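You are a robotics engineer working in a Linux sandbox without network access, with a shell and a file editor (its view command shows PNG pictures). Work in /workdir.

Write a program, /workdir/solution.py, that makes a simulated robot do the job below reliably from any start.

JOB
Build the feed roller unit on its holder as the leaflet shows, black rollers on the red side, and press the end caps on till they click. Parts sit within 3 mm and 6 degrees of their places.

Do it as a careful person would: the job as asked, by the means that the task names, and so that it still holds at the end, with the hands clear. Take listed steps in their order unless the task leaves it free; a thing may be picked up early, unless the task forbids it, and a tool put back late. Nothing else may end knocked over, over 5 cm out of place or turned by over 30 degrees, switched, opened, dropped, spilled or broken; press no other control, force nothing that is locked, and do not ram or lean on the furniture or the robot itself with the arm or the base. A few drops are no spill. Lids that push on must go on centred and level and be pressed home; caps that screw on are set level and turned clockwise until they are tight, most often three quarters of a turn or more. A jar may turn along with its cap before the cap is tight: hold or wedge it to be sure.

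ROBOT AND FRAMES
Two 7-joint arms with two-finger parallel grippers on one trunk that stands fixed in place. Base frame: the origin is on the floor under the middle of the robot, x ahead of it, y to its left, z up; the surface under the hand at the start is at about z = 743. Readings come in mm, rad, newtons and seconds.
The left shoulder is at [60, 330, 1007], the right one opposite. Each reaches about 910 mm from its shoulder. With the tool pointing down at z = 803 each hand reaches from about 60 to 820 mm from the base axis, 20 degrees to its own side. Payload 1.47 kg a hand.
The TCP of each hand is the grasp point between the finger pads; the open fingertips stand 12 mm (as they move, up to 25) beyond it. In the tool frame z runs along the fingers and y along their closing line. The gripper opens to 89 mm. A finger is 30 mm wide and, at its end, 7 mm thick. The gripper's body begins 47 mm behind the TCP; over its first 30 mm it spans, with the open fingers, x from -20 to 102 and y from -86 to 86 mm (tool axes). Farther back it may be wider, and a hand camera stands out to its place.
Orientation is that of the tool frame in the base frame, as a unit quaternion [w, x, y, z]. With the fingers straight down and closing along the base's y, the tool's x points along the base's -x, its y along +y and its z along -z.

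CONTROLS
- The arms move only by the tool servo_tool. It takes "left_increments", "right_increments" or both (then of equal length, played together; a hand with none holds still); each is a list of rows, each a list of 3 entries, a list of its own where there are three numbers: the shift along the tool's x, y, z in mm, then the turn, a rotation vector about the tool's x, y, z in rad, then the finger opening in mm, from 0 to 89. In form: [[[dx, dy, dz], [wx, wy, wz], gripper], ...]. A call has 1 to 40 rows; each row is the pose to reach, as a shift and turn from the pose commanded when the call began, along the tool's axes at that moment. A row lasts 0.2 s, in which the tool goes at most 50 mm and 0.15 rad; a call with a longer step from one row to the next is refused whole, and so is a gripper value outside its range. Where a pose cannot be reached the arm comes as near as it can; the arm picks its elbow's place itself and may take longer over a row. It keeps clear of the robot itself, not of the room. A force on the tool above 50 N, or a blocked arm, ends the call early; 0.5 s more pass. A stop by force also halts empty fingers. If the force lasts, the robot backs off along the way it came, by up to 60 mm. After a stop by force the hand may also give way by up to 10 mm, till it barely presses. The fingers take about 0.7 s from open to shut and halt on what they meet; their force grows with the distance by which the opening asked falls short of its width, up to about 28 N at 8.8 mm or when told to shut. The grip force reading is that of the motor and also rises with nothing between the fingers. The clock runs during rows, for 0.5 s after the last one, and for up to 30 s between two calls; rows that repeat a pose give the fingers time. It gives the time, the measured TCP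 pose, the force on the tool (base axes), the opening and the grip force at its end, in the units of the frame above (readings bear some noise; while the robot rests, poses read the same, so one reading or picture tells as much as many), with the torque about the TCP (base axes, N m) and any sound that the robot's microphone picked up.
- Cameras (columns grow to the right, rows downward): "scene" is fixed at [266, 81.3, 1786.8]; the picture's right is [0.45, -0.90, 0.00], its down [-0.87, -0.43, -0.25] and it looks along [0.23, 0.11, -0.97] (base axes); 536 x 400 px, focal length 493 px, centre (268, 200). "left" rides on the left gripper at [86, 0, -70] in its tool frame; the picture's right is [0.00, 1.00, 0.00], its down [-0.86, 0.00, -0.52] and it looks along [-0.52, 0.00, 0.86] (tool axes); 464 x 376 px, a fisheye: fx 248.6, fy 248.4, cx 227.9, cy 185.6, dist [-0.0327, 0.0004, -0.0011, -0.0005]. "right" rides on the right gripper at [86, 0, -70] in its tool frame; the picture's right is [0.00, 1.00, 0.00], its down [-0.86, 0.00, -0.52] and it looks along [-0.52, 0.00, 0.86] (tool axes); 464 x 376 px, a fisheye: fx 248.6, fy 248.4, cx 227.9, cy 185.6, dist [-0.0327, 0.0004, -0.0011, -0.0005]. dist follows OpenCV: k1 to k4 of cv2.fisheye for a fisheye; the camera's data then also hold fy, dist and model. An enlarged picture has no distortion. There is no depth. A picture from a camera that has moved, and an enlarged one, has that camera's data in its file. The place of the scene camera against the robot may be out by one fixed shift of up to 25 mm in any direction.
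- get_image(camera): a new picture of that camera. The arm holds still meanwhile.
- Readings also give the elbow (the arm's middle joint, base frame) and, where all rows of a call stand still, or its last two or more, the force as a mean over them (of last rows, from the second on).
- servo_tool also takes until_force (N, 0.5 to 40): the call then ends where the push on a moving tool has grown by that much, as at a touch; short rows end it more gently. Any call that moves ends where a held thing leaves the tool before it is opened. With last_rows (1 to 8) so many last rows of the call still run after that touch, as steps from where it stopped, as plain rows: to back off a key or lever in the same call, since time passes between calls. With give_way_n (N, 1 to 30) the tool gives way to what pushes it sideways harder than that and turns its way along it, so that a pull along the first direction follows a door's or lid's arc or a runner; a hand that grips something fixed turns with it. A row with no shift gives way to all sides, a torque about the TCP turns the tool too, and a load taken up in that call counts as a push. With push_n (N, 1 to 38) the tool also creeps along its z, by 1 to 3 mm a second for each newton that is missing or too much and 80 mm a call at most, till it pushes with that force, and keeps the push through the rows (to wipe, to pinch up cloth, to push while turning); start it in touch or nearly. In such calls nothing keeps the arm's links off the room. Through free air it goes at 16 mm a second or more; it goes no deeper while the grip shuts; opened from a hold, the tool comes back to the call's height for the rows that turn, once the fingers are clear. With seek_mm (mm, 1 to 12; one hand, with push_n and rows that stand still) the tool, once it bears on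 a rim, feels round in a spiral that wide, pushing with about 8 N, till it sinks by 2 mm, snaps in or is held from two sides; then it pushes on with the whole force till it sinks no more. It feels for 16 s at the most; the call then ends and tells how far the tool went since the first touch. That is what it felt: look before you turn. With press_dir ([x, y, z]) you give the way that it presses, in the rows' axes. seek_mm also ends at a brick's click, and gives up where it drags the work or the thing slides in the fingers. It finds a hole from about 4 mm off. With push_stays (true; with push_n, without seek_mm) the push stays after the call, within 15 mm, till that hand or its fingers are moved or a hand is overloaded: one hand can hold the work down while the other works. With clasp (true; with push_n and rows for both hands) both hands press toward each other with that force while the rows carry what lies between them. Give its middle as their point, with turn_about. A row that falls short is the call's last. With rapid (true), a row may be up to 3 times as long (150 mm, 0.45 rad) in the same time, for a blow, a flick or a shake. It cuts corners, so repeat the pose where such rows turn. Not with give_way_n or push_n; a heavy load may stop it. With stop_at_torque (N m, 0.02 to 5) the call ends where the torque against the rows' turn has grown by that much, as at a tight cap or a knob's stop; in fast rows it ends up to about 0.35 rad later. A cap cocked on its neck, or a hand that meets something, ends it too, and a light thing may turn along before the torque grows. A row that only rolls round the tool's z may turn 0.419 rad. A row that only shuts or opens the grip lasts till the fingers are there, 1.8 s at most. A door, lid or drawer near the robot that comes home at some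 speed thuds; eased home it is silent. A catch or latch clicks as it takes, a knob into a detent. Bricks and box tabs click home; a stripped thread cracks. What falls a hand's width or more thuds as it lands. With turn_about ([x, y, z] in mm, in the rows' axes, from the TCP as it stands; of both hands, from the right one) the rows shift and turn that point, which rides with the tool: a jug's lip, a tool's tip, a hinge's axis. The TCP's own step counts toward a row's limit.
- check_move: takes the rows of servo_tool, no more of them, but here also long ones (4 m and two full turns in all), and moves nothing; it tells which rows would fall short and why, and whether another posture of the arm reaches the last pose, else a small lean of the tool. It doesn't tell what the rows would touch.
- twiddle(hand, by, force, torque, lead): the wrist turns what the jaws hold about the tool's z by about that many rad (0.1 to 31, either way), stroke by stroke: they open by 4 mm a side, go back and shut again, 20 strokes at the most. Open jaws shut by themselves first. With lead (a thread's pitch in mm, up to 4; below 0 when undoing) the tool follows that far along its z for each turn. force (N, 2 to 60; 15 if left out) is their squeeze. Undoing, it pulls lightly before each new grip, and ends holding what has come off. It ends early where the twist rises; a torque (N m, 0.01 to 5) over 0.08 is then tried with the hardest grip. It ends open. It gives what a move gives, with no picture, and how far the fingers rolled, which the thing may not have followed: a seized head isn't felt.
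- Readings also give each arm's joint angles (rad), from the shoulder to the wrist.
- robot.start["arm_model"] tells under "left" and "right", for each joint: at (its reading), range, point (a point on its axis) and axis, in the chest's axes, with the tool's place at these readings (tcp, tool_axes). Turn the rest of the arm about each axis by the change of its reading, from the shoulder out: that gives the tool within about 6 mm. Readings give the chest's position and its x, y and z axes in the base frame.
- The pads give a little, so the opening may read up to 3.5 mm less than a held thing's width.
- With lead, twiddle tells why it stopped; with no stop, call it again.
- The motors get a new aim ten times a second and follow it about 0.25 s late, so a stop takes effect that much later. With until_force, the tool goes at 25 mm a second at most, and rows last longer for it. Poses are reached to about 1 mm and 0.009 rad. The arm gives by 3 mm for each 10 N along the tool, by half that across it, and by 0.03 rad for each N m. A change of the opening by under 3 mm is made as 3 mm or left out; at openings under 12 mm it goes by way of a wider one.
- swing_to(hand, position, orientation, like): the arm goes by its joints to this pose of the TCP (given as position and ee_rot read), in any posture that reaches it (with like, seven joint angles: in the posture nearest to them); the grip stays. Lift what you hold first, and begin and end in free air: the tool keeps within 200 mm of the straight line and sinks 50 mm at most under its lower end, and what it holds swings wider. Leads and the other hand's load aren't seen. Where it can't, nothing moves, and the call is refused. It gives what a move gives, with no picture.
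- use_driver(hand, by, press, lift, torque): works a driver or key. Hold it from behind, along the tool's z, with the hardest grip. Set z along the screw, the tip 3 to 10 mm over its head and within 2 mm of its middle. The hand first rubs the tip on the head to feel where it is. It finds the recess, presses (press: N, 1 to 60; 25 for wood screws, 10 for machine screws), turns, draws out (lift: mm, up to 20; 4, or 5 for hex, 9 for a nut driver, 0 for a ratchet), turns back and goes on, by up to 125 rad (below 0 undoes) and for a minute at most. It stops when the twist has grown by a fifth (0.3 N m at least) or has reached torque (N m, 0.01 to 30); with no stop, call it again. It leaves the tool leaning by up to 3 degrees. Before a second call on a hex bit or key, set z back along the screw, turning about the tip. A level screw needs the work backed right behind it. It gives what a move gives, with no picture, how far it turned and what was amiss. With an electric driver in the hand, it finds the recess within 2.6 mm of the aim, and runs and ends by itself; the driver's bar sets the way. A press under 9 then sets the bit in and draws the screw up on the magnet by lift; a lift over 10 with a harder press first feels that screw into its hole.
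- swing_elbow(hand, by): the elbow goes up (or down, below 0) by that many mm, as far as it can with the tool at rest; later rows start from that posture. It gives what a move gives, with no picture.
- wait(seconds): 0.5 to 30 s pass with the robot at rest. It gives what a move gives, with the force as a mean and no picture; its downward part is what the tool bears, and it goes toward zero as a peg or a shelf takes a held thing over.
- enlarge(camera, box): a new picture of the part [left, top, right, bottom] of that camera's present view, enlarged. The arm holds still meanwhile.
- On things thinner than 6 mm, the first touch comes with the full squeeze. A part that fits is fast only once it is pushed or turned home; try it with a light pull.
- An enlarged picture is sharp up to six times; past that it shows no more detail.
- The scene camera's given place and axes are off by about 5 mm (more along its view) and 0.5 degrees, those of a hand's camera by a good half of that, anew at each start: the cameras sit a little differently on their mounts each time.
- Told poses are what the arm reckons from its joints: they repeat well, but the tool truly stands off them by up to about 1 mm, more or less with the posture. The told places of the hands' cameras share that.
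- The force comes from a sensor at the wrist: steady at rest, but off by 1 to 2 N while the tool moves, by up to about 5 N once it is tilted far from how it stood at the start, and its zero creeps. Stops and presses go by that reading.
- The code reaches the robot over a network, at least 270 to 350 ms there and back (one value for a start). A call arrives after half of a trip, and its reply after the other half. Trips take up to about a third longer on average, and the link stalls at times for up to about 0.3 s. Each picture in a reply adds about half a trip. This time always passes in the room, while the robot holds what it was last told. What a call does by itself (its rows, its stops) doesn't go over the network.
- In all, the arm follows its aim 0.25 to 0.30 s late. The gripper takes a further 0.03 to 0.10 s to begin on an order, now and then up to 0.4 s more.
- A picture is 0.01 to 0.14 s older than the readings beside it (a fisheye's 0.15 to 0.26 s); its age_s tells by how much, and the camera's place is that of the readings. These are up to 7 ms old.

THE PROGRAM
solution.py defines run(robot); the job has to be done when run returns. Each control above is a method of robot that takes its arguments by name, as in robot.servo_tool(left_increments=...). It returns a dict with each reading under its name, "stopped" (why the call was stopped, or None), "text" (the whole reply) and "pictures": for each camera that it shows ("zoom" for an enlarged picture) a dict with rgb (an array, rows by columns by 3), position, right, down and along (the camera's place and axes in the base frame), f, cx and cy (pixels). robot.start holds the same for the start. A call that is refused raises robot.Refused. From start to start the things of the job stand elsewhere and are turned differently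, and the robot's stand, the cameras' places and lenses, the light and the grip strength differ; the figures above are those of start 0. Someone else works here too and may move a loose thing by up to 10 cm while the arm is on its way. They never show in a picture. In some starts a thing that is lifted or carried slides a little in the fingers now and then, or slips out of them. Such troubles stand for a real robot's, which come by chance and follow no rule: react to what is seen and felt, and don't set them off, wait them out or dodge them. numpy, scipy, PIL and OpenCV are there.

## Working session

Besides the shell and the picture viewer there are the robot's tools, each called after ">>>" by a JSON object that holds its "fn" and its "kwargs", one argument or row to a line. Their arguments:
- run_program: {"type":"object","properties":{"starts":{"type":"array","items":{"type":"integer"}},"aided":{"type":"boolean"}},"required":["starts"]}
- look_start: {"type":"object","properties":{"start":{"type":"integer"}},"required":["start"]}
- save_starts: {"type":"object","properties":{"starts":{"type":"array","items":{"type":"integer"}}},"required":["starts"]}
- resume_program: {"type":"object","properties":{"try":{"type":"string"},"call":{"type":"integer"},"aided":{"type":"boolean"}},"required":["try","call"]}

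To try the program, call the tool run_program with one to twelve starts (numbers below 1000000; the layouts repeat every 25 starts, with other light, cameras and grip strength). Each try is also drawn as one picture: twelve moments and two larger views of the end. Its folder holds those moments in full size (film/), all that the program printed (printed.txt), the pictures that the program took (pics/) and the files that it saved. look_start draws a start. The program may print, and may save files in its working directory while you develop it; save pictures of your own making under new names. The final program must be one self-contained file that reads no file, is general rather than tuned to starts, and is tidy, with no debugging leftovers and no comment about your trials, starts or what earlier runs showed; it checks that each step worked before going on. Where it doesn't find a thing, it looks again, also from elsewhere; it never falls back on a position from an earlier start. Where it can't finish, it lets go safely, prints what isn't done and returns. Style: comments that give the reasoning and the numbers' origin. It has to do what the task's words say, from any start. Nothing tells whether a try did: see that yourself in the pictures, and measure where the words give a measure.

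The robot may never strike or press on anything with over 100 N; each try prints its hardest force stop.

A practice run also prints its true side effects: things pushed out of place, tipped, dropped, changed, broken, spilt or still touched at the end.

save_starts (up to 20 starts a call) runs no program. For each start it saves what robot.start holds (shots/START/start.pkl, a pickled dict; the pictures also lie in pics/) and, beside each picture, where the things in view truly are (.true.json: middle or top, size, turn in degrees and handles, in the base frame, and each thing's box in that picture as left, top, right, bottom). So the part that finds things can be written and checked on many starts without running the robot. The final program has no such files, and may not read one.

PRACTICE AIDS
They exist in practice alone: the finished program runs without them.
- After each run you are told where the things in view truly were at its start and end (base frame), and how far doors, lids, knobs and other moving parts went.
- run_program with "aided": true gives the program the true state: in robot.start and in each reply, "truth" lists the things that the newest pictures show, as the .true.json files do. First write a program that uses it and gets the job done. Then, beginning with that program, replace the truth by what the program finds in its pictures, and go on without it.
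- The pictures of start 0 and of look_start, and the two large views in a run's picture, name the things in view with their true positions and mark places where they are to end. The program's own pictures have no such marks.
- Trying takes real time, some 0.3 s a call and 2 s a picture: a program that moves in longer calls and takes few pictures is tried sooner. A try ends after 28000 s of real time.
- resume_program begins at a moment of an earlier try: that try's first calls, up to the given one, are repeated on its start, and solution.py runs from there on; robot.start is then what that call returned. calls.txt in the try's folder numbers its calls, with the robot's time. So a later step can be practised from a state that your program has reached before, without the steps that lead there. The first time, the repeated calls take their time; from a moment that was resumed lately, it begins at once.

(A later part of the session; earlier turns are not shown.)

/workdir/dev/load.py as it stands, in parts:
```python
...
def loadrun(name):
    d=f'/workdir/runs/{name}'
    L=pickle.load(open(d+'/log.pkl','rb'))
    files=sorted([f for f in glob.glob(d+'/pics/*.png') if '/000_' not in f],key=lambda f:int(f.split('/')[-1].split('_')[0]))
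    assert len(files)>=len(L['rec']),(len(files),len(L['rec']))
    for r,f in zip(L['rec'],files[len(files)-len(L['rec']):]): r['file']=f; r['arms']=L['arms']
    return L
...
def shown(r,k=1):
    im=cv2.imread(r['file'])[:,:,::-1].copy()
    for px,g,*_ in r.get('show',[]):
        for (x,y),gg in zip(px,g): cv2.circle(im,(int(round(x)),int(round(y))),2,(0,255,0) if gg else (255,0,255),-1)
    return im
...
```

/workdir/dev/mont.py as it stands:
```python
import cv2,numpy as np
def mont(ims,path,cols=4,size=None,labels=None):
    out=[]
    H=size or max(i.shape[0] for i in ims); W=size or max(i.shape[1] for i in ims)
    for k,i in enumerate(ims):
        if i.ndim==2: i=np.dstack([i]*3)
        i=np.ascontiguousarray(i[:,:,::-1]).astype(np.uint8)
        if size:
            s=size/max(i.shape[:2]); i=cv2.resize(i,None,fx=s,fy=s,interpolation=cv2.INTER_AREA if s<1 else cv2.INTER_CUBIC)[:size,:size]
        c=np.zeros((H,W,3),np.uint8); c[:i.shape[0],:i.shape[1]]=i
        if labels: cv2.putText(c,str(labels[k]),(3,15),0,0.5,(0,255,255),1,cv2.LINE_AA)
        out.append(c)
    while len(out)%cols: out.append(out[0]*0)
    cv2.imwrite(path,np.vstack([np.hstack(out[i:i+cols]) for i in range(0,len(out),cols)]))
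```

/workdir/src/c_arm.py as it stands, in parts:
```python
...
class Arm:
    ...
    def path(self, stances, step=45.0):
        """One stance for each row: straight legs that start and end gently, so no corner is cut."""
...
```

```bash
cd /workdir && for s in 10 12 13 14; do echo == $s; grep "^RELAY\|  held\|^STRAY" runs/013_start$s/log.txt | grep -A1 "^RELAY \(pillar\|shaft\) [lr]" | grep -v '^--' | sed 's/  */ /g' | awk '/^RELAY/{printf "\n%s %s %s ",$2,$(NF-1),$3;next} /held/{printf "%s",$0}'; echo; done; n=$(grep -n "^RELAY pillar" runs/013_start12/log.txt | head -1 | cut -d: -f1); sed -n "$n,+19p" runs/013_start12/log.txt | sed 's/  */ /g' | cut -c1-170; grep -h -B4 "fell short" runs/013_start1[24]/log.txt | sed 's/  */ /g' | cut -c1-190;  grep -h -B7 "shaft slipped" runs/013_start10/log.txt | sed 's/  */ /g' | cut -c1-210; grep -h -B3 "TROUBLE the left" runs/013_start13/log.txt | sed 's/  */ /g' | cut -c1-210
```

```text
== 10

pillar -0.58] left  held [-2.29 -0.23 -0.39] 0.4 0.89
shaft -0.58] left 
== 12

pillar -0.58] right  held [14.3 0.72 -2.6 ] -10.1 0.57
pillar -0.58] left  held [ 0.49 -0.38 -0.11] -1.6 0.9
pillar -0.58] left  held [ 0.88 0.71 -0.2 ] -1.5 0.99
shaft 0.42] left 
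shaft -0.58] left  held [ 1.77 -0.77 -0.09] 0.0 0.91
shaft -0.58] right  held [ 0.72 2.02 -0.06] 0.1 0.75
shaft -0.58] right 
shaft -0.58] right  held [0.73 2.04 0. ] -0.0 0.75
== 13

pillar 0.99] right  held [ 0.99 -0.48 0.04] 0.0 1.0
pillar 0.99] left  held [ 0.56 -1.94 0.02] -0.0 0.74
shaft 0.99] right  held [2.53 1.5 0.01] -0.4 0.74
shaft 0.99] right  held [ 0.71 1.99 -2.5 ] -1.1 0.7
shaft ] left 
shaft 0.99] left  held [-0.16 1.52 -0.01] -0.0 0.93
== 14

pillar 0.99] right 
pillar 0.99] right  held [-0.16 0.41 0.02] -0.1 0.81
shaft -0.58] left 
shaft 0.99] left  held [0.67 0.23 0.05] -0.1 1.0
RELAY pillar right [31.91 0. 88.38] [524.45 -48.03 759.58 0.22 0.99] [469.35 -5.32 823.7 5.83 -0.58] 1.4
 . 284 servo r 15 {} [523.9 -48.5 895.6] F [-0.6 -0.9 0.4] w 33.5 0.1 q [-1.23 -1.06 1.59 2.5 -0.73 -0.67 1.63] 
 look [616.14 -27.87 738.2 ] [2.31 0.53 0. ] 0.68
 . 286 servo r 19 {} [ 430.5 -599.8 1013.2] F [-0.8 0. 0.1] w 33.5 0.1 q [ 0.03 -0.07 -0.64 1.97 -0.05 1.23 0.01] 
UNWIND right [ 0.03 -0.07 -0.64 1.97 -0.05 1.23 0.01]
 . 287 swing r 0 {} [ 430.1 -600. 1012.3] F [-0.7 -0.7 0.2] w 33.5 0.1 q [-0.6 -0.07 -0.03 1.98 0. 1.22 -0.03] 
 . 288 servo r 22 {} [527.4 -48.4 793.9] F [-0.7 -0.8 0. ] w 33.5 0.0 q [-1.52 -0.97 2.19 2.49 0.07 -0.72 0.94] 
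 look [615.87 -27.14 738.2 ] [-0.27 0.73 0. ] 0.55
 . 290 servo r 1 {} [526. -46.7 791.8] F [-1.2 -0.7 0.3] w 33.5 0.1 q [-1.53 -0.98 2.2 2.49 0.07 -0.75 0.94] 
 . 291 servo r 10 {'until_force': 5.0} [527. -48.7 759.9] F [-0.7 -0.9 0.3] w 33.5 0.0 q [-1.57 -1.09 2.26 2.44 0.11 -0.79 0.98] 
 . 292 servo r 2 {} [527. -48.7 760.1] F [-0.8 -0.8 0.2] w 11.9 28.0 q [-1.57 -1.09 2.26 2.44 0.11 -0.79 0.98] 
 . 293 servo r 6 {} [526.4 -47.7 839.8] F [-0.8 -0.9 -0.3] w 11.9 28.5 q [-1.44 -0.83 2.07 2.54 0.01 -0.65 0.87] 
 . 294 servo r 20 {} [469.6 -5.5 858.2] F [-1.1 -0.4 -0.2] w 11.9 28.0 q [-2.15 -0.67 2.47 1.59 0.79 1.53 0.54] 
 held [14.3 0.72 -2.6 ] -10.1 0.57
 . 296 servo r 3 {} [471.2 -6.6 832.7] F [-0.8 -0.6 -0.2] w 11.9 27.7 q [-2.29 -0.81 2.54 1.46 0.89 1.69 0.48] 
 . 297 servo r 6 {'until_force': 5.0} [471.4 -7.6 822.7] F [-0.9 -0.3 -0.1] w 11.9 28.0 q [-2.31 -0.81 2.56 1.48 0.88 1.66 0.49] 
 . 298 servo r 2 {} [471.3 -7.6 822.8] F [-0.8 -0.5 0.3] w 33.5 0.0 q [-2.31 -0.81 2.56 1.48 0.88 1.66 0.49] 
 . 299 servo r 4 {} [471.4 -7.2 870.2] F [-0.6 -0.4 0. ] w 33.5 0.0 q [-2.29 -0.75 2.52 1.45 0.86 1.73 0.53] 
 . 300 servo r 21 {} [ 431.5 -600.8 1010. ] F [-0.8 -0.5 -0.2] w 33.5 0.0 q [-2.48 0.17 1.92 1.97 -0.17 1.24 0.1 ] 
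UNWIND right [-2.48 0.17 1.92 1.97 -0.17 1.24 0.1 ]
 . 549 servo r 2 {} [ 427.3 -102.4 759.4] F [-0.5 -0.7 0.2] w 8.6 28.0 q [ 2.65 -1.09 -2.32 2.78 -0.08 -1.22 -0.95] 
 . 550 servo r 6 {} [ 426.2 -103.3 838.9] F [-0.2 -0.4 -0.7] w 8.6 28.3 q [ 2.47 -0.73 -2.04 2.92 0.05 -1.04 -0.78] 
 . 551 servo r 23 {} [ 514.8 -104.8 911.5] F [ 0.1 -0.6 -0.9] w 8.6 28.4 q [ 3.06 -1.2 -1.69 1.12 2.05 -1.65 -1.84] 
 . 552 servo r 9 {} [ 515.8 -106.4 910.4] F [-0.1 -0.3 -0.5] w 8.6 27.4 q [ 3.05 -1.21 -1.68 1.1 2.06 -1.66 -1.83] 
Trying again, since the right arm fell short.
--
RELAY shaft left [ 48.64 0. 116.82] [ 357.38 -213.13 773.57 -0.1 0.99] [435.62 -33.8 870.7 4.46 -0.58] 1.3
 . 448 servo r 12 {} [ 430. -600.5 1026.6] F [ 0.2 -0.1 0.6] w 88.7 0.0 q [-0.45 -0.07 -0.18 1.95 -0.01 1.26 -0.02] 
 . 449 servo l 26 {} [ 361. -214.1 993.8] F [-2.6 0.7 -0.5] w 30.7 0.0 q [ 0.65 0.42 0.81 1.82 -1.43 1.24 1.99] 
 . 450 servo l 6 {} [ 361.1 -213.6 994.1] F [-2.5 1.1 -0.3] w 30.7 0.0 q [ 0.65 0.41 0.81 1.82 -1.43 1.24 1.99] 
Trying again, since the left arm fell short.
 . 304 swing l 0 {} [ 430. 600.4 1013.4] F [-0.1 0.4 -0.3] w 30.5 0.0 q [-0.51 -0.07 -0.12 1.98 -0.01 1.23 -0.02] 
 . 305 servo l 21 {} [448.4 116.1 794. ] F [-0.1 0.9 -0.4] w 30.5 0.0 q [-0.98 -1.09 2. 2.73 0.21 -0.28 1.36] 
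 look [572.8 137.65 738.3 ] [ 0.24 -1.86 0. ] 0.52
 . 307 servo l 1 {} [450.7 114.9 791.1] F [ 0. 0.8 -0.4] w 30.5 0.0 q [-0.99 -1.1 2.01 2.72 0.21 -0.28 1.36] 
 . 308 servo l 9 {'until_force': 5.0} [450.3 114.4 760.4] F [ 0. 0.7 -0.3] w 30.5 0.0 q [-1.06 -1.16 2.15 2.67 0.38 -0.33 1.31] 
 . 309 servo l 2 {} [450.4 114.3 760.5] F [ 0.2 0.5 -0.3] w 8.8 27.8 q [-1.06 -1.16 2.15 2.67 0.38 -0.33 1.31] 
 . 310 servo l 6 {} [450.5 114.9 834. ] F [-0.1 0.9 -0.2] w 0.0 22.6 q [-0.89 -0.99 1.89 2.75 0.33 -0.19 1.15] stopped in row 6 (left hand): the held thing left the tool; the commanded pose is now the 
Trying again, since the shaft slipped out of the fingers.
 . 197 servo l 2 {} [611. 223. 769.3] F [ 0.1 -0.1 -0.2] w 14.7 27.6 q [-0.16 0.62 0.39 1.84 -0.34 0.75 0.91] 
 . 198 servo l 2 {} [610.4 222.9 781.2] F [-0.2 -0.7 -0.5] w 14.7 27.7 q [-0.17 0.59 0.4 1.84 -0.32 0.77 0.9 ] 
 . 199 servo l 17 {} [544.5 76.9 841.8] F [ 0.7 0.3 -1.1] w 0.0 22.6 q [ 0.2 0.33 0.38 2.1 -0.8 0.62 1.54] stopped in row 8 (left hand): the held thing left the tool; the commanded pose is now the 
TROUBLE the left hand was stopped on its way (stopped in row 8 (left hand): the held thing left the tool; the commanded pose is now the measured one)
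```

```bash
cd /workdir && cat > tmp/x.py <<'E'
import sys; sys.path.insert(0,'/workdir/dev')
from load import *
ims=[];lab=[]
for s in (12,13):
    for r in loadrun(f'013_start{s}')['rec']:
        if r['tag'].startswith(('held sh','held pi')): ims.append(shown(r)); lab.append(f"{s} {r['n']} {r['tag']}")
mont(ims,'tmp/a.png',5,280,lab)
E
python3 tmp/x.py
```

```text
(no output)
```

View /workdir/tmp/a.png

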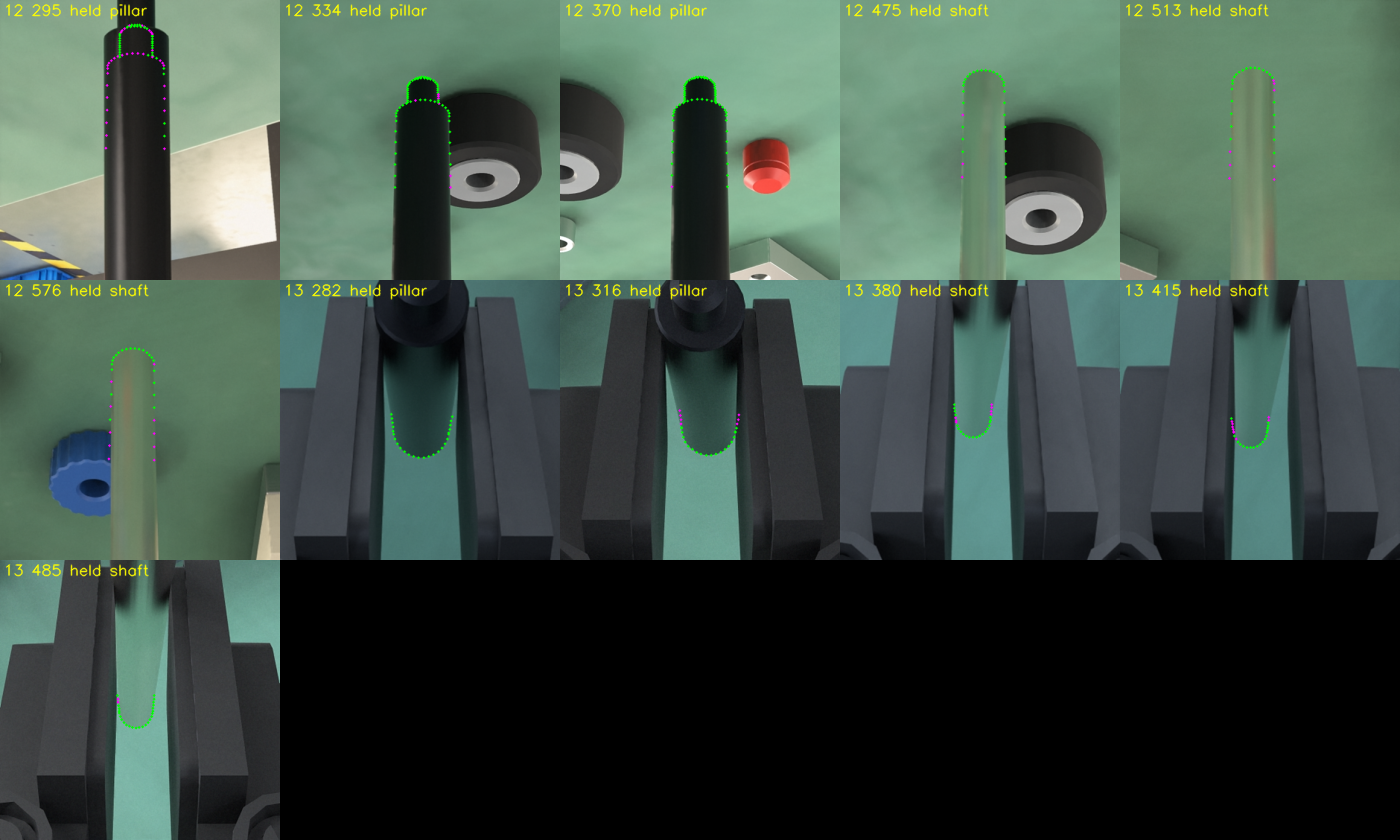

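```bash
cd /workdir && cat build.sh && wc -l src/*.py && ls runs
```

```text
#!/bin/sh
# with extra files: dev build; without: final build (lines ending in "# dev" are dropped)
cd /workdir
if [ $# -gt 0 ]; then cat src/*.py "$@" > solution.py; else cat src/*.py | grep -v '# dev$' > solution.py; fi
python3 -m py_compile solution.py; rm -rf __pycache__; date
   12 src/a_head.py
  259 src/b_vision.py
  236 src/c_arm.py
  181 src/d_parts.py
  205 src/e_find.py
  298 src/f_plan.py
  179 src/g_look.py
  378 src/h_job.py
 1748 total
003_start2
004_start0
005_start17
006_start17
007_start19
007_start2
007_start21
007_start4
008_start0
009_start0
009_start9
010_start9
011_start15
011_start19
011_start2
011_start22
011_start23
011_start24
011_start3
011_start6
012_start1
012_start11
012_start4
012_start5
012_start7
012_start8
013_start10
013_start12
013_start13
013_start14
```

```bash
cd /workdir && cat src/a_head.py src/b_vision.py
```

```text
"""Builds the feed roller unit on its holder."""
import re
from contextlib import suppress
from copy import copy
from functools import cached_property

import cv2
import numpy as np
from scipy.ndimage import map_coordinates
from scipy.optimize import least_squares
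from scipy.spatial import cKDTree
from scipy.spatial.transform import Rotation


# --------------------------------------------------------------------------------------
# Geometry and pictures
# --------------------------------------------------------------------------------------

UP = np.array([0.0, 0.0, 1.0])


def unit(v):
    return v / np.maximum(np.linalg.norm(v, axis=-1, keepdims=True), 1e-9)


def wrap(angle):
    return (angle + np.pi) % (2 * np.pi) - np.pi


def heading(v):
    return np.arctan2(v[1], v[0])


def turn(vector):
    return Rotation.from_rotvec(vector).as_matrix()


def turn_z(angle):
    c, s = np.cos(angle), np.sin(angle)
    return np.array([[c, -s, 0.0], [s, c, 0.0], [0.0, 0.0, 1.0]])


class Pose:
    """A place and three axes (the columns of R)."""

    def __init__(self, p=(0.0, 0.0, 0.0), R=None):
        self.p = np.array(p, float)
        self.R = np.eye(3) if R is None else R

    def __call__(self, points):
        return np.asarray(points, float) @ self.R.T + self.p

    def __mul__(self, other):
        return Pose(self(other.p), self.R @ other.R)

    def inverse(self):
        return Pose(-self.p @ self.R, self.R.T)

    def local(self, points):
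        return (np.asarray(points, float) - self.p) @ self.R

    def moved(self, shift):
        return Pose(self.p + shift, self.R)

    def nudged(self, change):
        """Shifted by change[:3] and turned by change[3:] about its own place, in outer axes."""
        return Pose(self.p + change[:3], turn(change[3:]) @ self.R)

    def tilt(self):
        return np.arccos(np.clip(self.R[2, 2], -1, 1))


class Picture:
    """A picture with its camera; `mount` corrects the told place of that camera."""

    def __init__(self, data, mount=None):
        self.told = Pose(data["position"], np.column_stack([data["right"], data["down"], data["along"]]))
        self.eye = self.told * mount if mount else self.told
        self.rgb = np.asarray(data["rgb"])
        self.size = np.array(self.rgb.shape[1::-1])
        self.f = np.array([data["f"], data.get("fy", data["f"])])
        # The told centre counts from the picture's corner, array indices from a pixel's middle.
        self.centre = np.array([data["cx"], data["cy"]]) - 0.5
        self.dist = data["dist"] if data.get("model") == "fisheye" else None

    def _stretch(self, angle):
        return 1 + sum(k * angle ** (2 * i + 2) for i, k in enumerate(self.dist))

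    def project(self, points, eye=None):
        q = (eye or self.eye).local(points)
        if self.dist is None:
            return self.centre + self.f * q[..., :2] / np.maximum(q[..., 2:], 1e-3)
        angle = np.arctan2(np.linalg.norm(q[..., :2], axis=-1, keepdims=True), q[..., 2:])
        angle = np.minimum(angle, 1.5)
        return self.centre + self.f * unit(q[..., :2]) * angle * self._stretch(angle)

    def rays(self, pixels):
        q = (np.asarray(pixels, float) - self.centre) / self.f
        ahead = np.ones_like(q[..., :1])
        if self.dist is not None:
            angle = bent = np.linalg.norm(q, axis=-1, keepdims=True)
            for _ in range(5):
                angle = bent / self._stretch(angle)
            q, ahead = unit(q) * np.sin(angle), np.cos(angle)
        return unit(np.concatenate([q, ahead], -1)) @ self.eye.R.T

    def on_plane(self, pixels, point, normal=UP):
        rays = self.rays(pixels)
        return self.eye.p + rays * ((point - self.eye.p) @ normal / (rays @ normal))[..., None]

    def scale(self, point):
        """Pixels for each mm at that point."""
        return self.f[0] / self.eye.local(point)[2]

    def inside(self, pixels, margin=2):
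        return np.all((pixels >= margin) & (pixels <= self.size - 1 - margin), -1)

    def colours(self, points):
        """The colours seen at those points; NaN outside the picture."""
        pixels = self.project(points)
        at = np.clip(np.round(pixels), 0, self.size - 1).astype(int)
        return np.where(self.inside(pixels, 0)[..., None], self.rgb[at[..., 1], at[..., 0]], np.nan)

    @cached_property
    def edges(self):
        """Sub-pixel edge points and their normals, from the colour channel that shows each best."""
        # The square root evens out the contrast between dark and bright parts.
        smooth = cv2.GaussianBlur(np.sqrt(self.rgb.astype(np.float32) + 12) * 22, (0, 0), 1.1)
        gx, gy = (cv2.Sobel(smooth, cv2.CV_32F, i, 1 - i) for i in (1, 0))
        best = np.argmax(gx ** 2 + gy ** 2, 2)[..., None]
        gx, gy = (np.take_along_axis(g, best, 2)[..., 0] for g in (gx, gy))
        strength = np.hypot(gx, gy)
        # Most of a picture is plain, so a low quantile of the slope measures its grain.
        grain = max(np.percentile(strength, 35), 2.0)
        rows, cols = np.nonzero(cv2.Canny((8 * gx).astype(np.int16), (8 * gy).astype(np.int16),
                                          8 * 2.4 * grain, 8 * 4.2 * grain, L2gradient=True))
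        normals = unit(np.column_stack([gx[rows, cols], gy[rows, cols]]).astype(float))
        points = np.column_stack([cols, rows]).astype(float)
        before, at, after = (map_coordinates(strength, (points + s * normals).T[::-1], order=1)
                             for s in (-1, 0, 1))
        peak = np.clip(0.5 * (after - before) / np.maximum(2 * at - before - after, 1e-3), -0.7, 0.7)
        return points + peak[:, None] * normals, normals

    @cached_property
    def edge_tree(self):
        return cKDTree(self.edges[0])

    @cached_property
    def edge_gaps(self):
        """For each of 12 directions, the distance of each pixel to an edge that runs that way."""
        points, normals = self.edges
        at = np.clip(np.round(points), 0, self.size - 1).astype(int)
        gaps = []
        for angle in np.arange(12) * np.pi / 12:
            alike = np.abs(normals @ [np.cos(angle), np.sin(angle)]) > np.cos(np.radians(18))
            blank = np.ones(self.size[::-1], np.uint8)
            blank[at[alike, 1], at[alike, 0]] = 0
            gaps.append(np.minimum(cv2.distanceTransform(blank, cv2.DIST_L2, 3), 50))
        return gaps

    def draw(self, outline, pose):
        """Pixels and normals of an outline (points and tangents in a thing's own frame)."""
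        pixels = self.project(pose(outline[:, :3]))
        along = unit(self.project(pose(outline[:, :3] + 0.05 * outline[:, 3:])) - pixels)
        return pixels, np.column_stack([-along[:, 1], along[:, 0]])

    def pair(self, pixels, normals, gate):
        """For each drawn point the nearest edge point that runs the same way, and whether there is one."""
        points, edge_normals = self.edges
        if len(points) < 30 or not len(pixels):
            return pixels, np.zeros(len(pixels), bool)
        gap, index = self.edge_tree.query(pixels, k=20)
        gap[np.abs(np.einsum("nkd,nd->nk", edge_normals[index], normals)) < np.cos(np.radians(25))] = np.inf
        found = points[index[np.arange(len(index)), gap.argmin(1)]]
        across = np.abs(np.sum((found - pixels) * normals, 1))
        return found, (gap.min(1) < gate + 1) & (across < gate)

    def search(self, outline, pose, reach, slack=2.0, count=1):
        """Pixel shifts (up to `reach`) that lay the outline on edges, each with its share of support."""
        pixels, normals = self.draw(outline, pose)
        n = int(min(reach, self.size.max()))
        votes = np.zeros((2 * n + 1, 2 * n + 1), np.float32)
        bins = np.round(np.arctan2(normals[:, 1], normals[:, 0]) * 12 / np.pi).astype(int) % 12
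        near = {b: np.exp(-0.5 * (self.edge_gaps[b] / np.float32(slack)) ** 2) for b in set(bins)}
        for (x, y), b in zip(np.round(pixels).astype(int), bins):
            x0, y0 = max(x - n, 0), max(y - n, 0)
            x1, y1 = min(x + n + 1, self.size[0]), min(y + n + 1, self.size[1])
            if x1 > x0 and y1 > y0:
                votes[y0 - y + n:y1 - y + n, x0 - x + n:x1 - x + n] += near[b][y0:y1, x0:x1]
        peaks = []
        for _ in range(count):
            _, top, _, where = cv2.minMaxLoc(votes)
            peaks.append((np.array(where) - n, top / max(len(pixels), 1)))
            cv2.circle(votes, where, int(2 * slack) + 1, 0, -1)
        return peaks


def fit(pictures, shape, pose, freedom, gate=4.0):
    """Moves a shape till its outline lies on the pictures' edges. Gives its pose and its support.

    `shape(eye)` is the outline seen from a place in the thing's own frame. Each row of `freedom`
    is a way in which the pose may change (shift and turn), as large as that change is likely to be.
    The support is the share of the outline that ends within 1.2 px of an edge.
    """
    freedom = np.asarray(freedom, float)
    amounts = np.zeros(len(freedom))
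    support = 0.0
    for width in (gate, gate, 0.7 * gate, 0.5 * gate, 2.0, 1.5, 1.2):
        now = pose.nudged(amounts @ freedom)
        slopes, misses, hits, total = [np.eye(len(freedom))], [-amounts], 0, 0
        for picture in pictures:
            outline = shape(now.local(picture.eye.p))
            pixels, normals = picture.draw(outline, now)
            found, good = picture.pair(pixels, normals, width)
            hits += good.sum()
            # An outline that is mostly out of view must not pass on a few points.
            total += max(picture.inside(pixels).sum(), 0.6 * len(pixels))
            miss = np.sum((found - pixels) * normals, 1)[good]
            weight = 1 / np.sqrt(1 + (2.5 * miss / width) ** 2)
            moved = [picture.project(now.nudged(1e-3 * way)(outline[good, :3])) for way in freedom]
            slopes.append(weight[:, None] * np.column_stack(
                [1e3 * np.sum((m - pixels[good]) * normals[good], 1) for m in moved]))
            misses.append(weight * miss)
        support = hits / max(total, 1)
        amounts += np.linalg.lstsq(np.vstack(slopes), np.concatenate(misses), rcond=None)[0]
    return pose.nudged(amounts @ freedom), support


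def locate(picture, shape, guesses, freedom, reach, slack=2.0, tries=3):
    """Looks for a shape within `reach` mm of each guessed pose, at the guess's height, and fits it."""
    starts = []
    for guess in guesses:
        outline = shape(guess.local(picture.eye.p))
        if len(outline) < 8:
            continue
        middle = guess(outline[:, :3].mean(0))
        for shift, share in picture.search(outline, guess, reach * abs(picture.scale(middle)), slack, tries):
            starts.append((share, guess.moved(picture.on_plane(picture.project(middle) + shift, middle) - middle)))
    starts.sort(key=lambda start: -start[0])
    fits = [fit([picture], shape, start, freedom, 2 * slack) for _, start in starts[:tries]]
    return max(fits, key=lambda result: result[1], default=(guesses[0], 0.0))


def shifts(size, *ways):
    return [np.r_[size * np.asarray(way, float), 0, 0, 0] for way in ways]


def turns(size, *axes):
    return [np.r_[0, 0, 0, size * np.asarray(axis, float)] for axis in axes]


SLIDE = shifts(10, (1, 0, 0), (0, 1, 0))
SLIDE_AND_TURN = SLIDE + turns(0.05, UP)


def circle(radius, z, x=0.0, count=36):
    a = (np.arange(count) + 0.5) * 2 * np.pi / count
    c, s = np.cos(a), np.sin(a)
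    return np.column_stack([x + radius * c, radius * s, np.full(count, z), -s, c, 0 * a])


def line(a, b, count):
    a, b = np.asarray(a, float), np.asarray(b, float)
    points = a + ((np.arange(count) + 0.5) / count)[:, None] * (b - a)
    return np.hstack([points, np.tile(unit(b - a), (count, 1))])


def rectangle(x0, x1, y0, y1, z, step):
    corners = np.array([(x0, y0, z), (x1, y0, z), (x1, y1, z), (x0, y1, z)], float)
    return np.vstack([line(a, b, int(np.linalg.norm(b - a) / step) + 1)
                      for a, b in zip(corners, np.roll(corners, -1, 0))])
```

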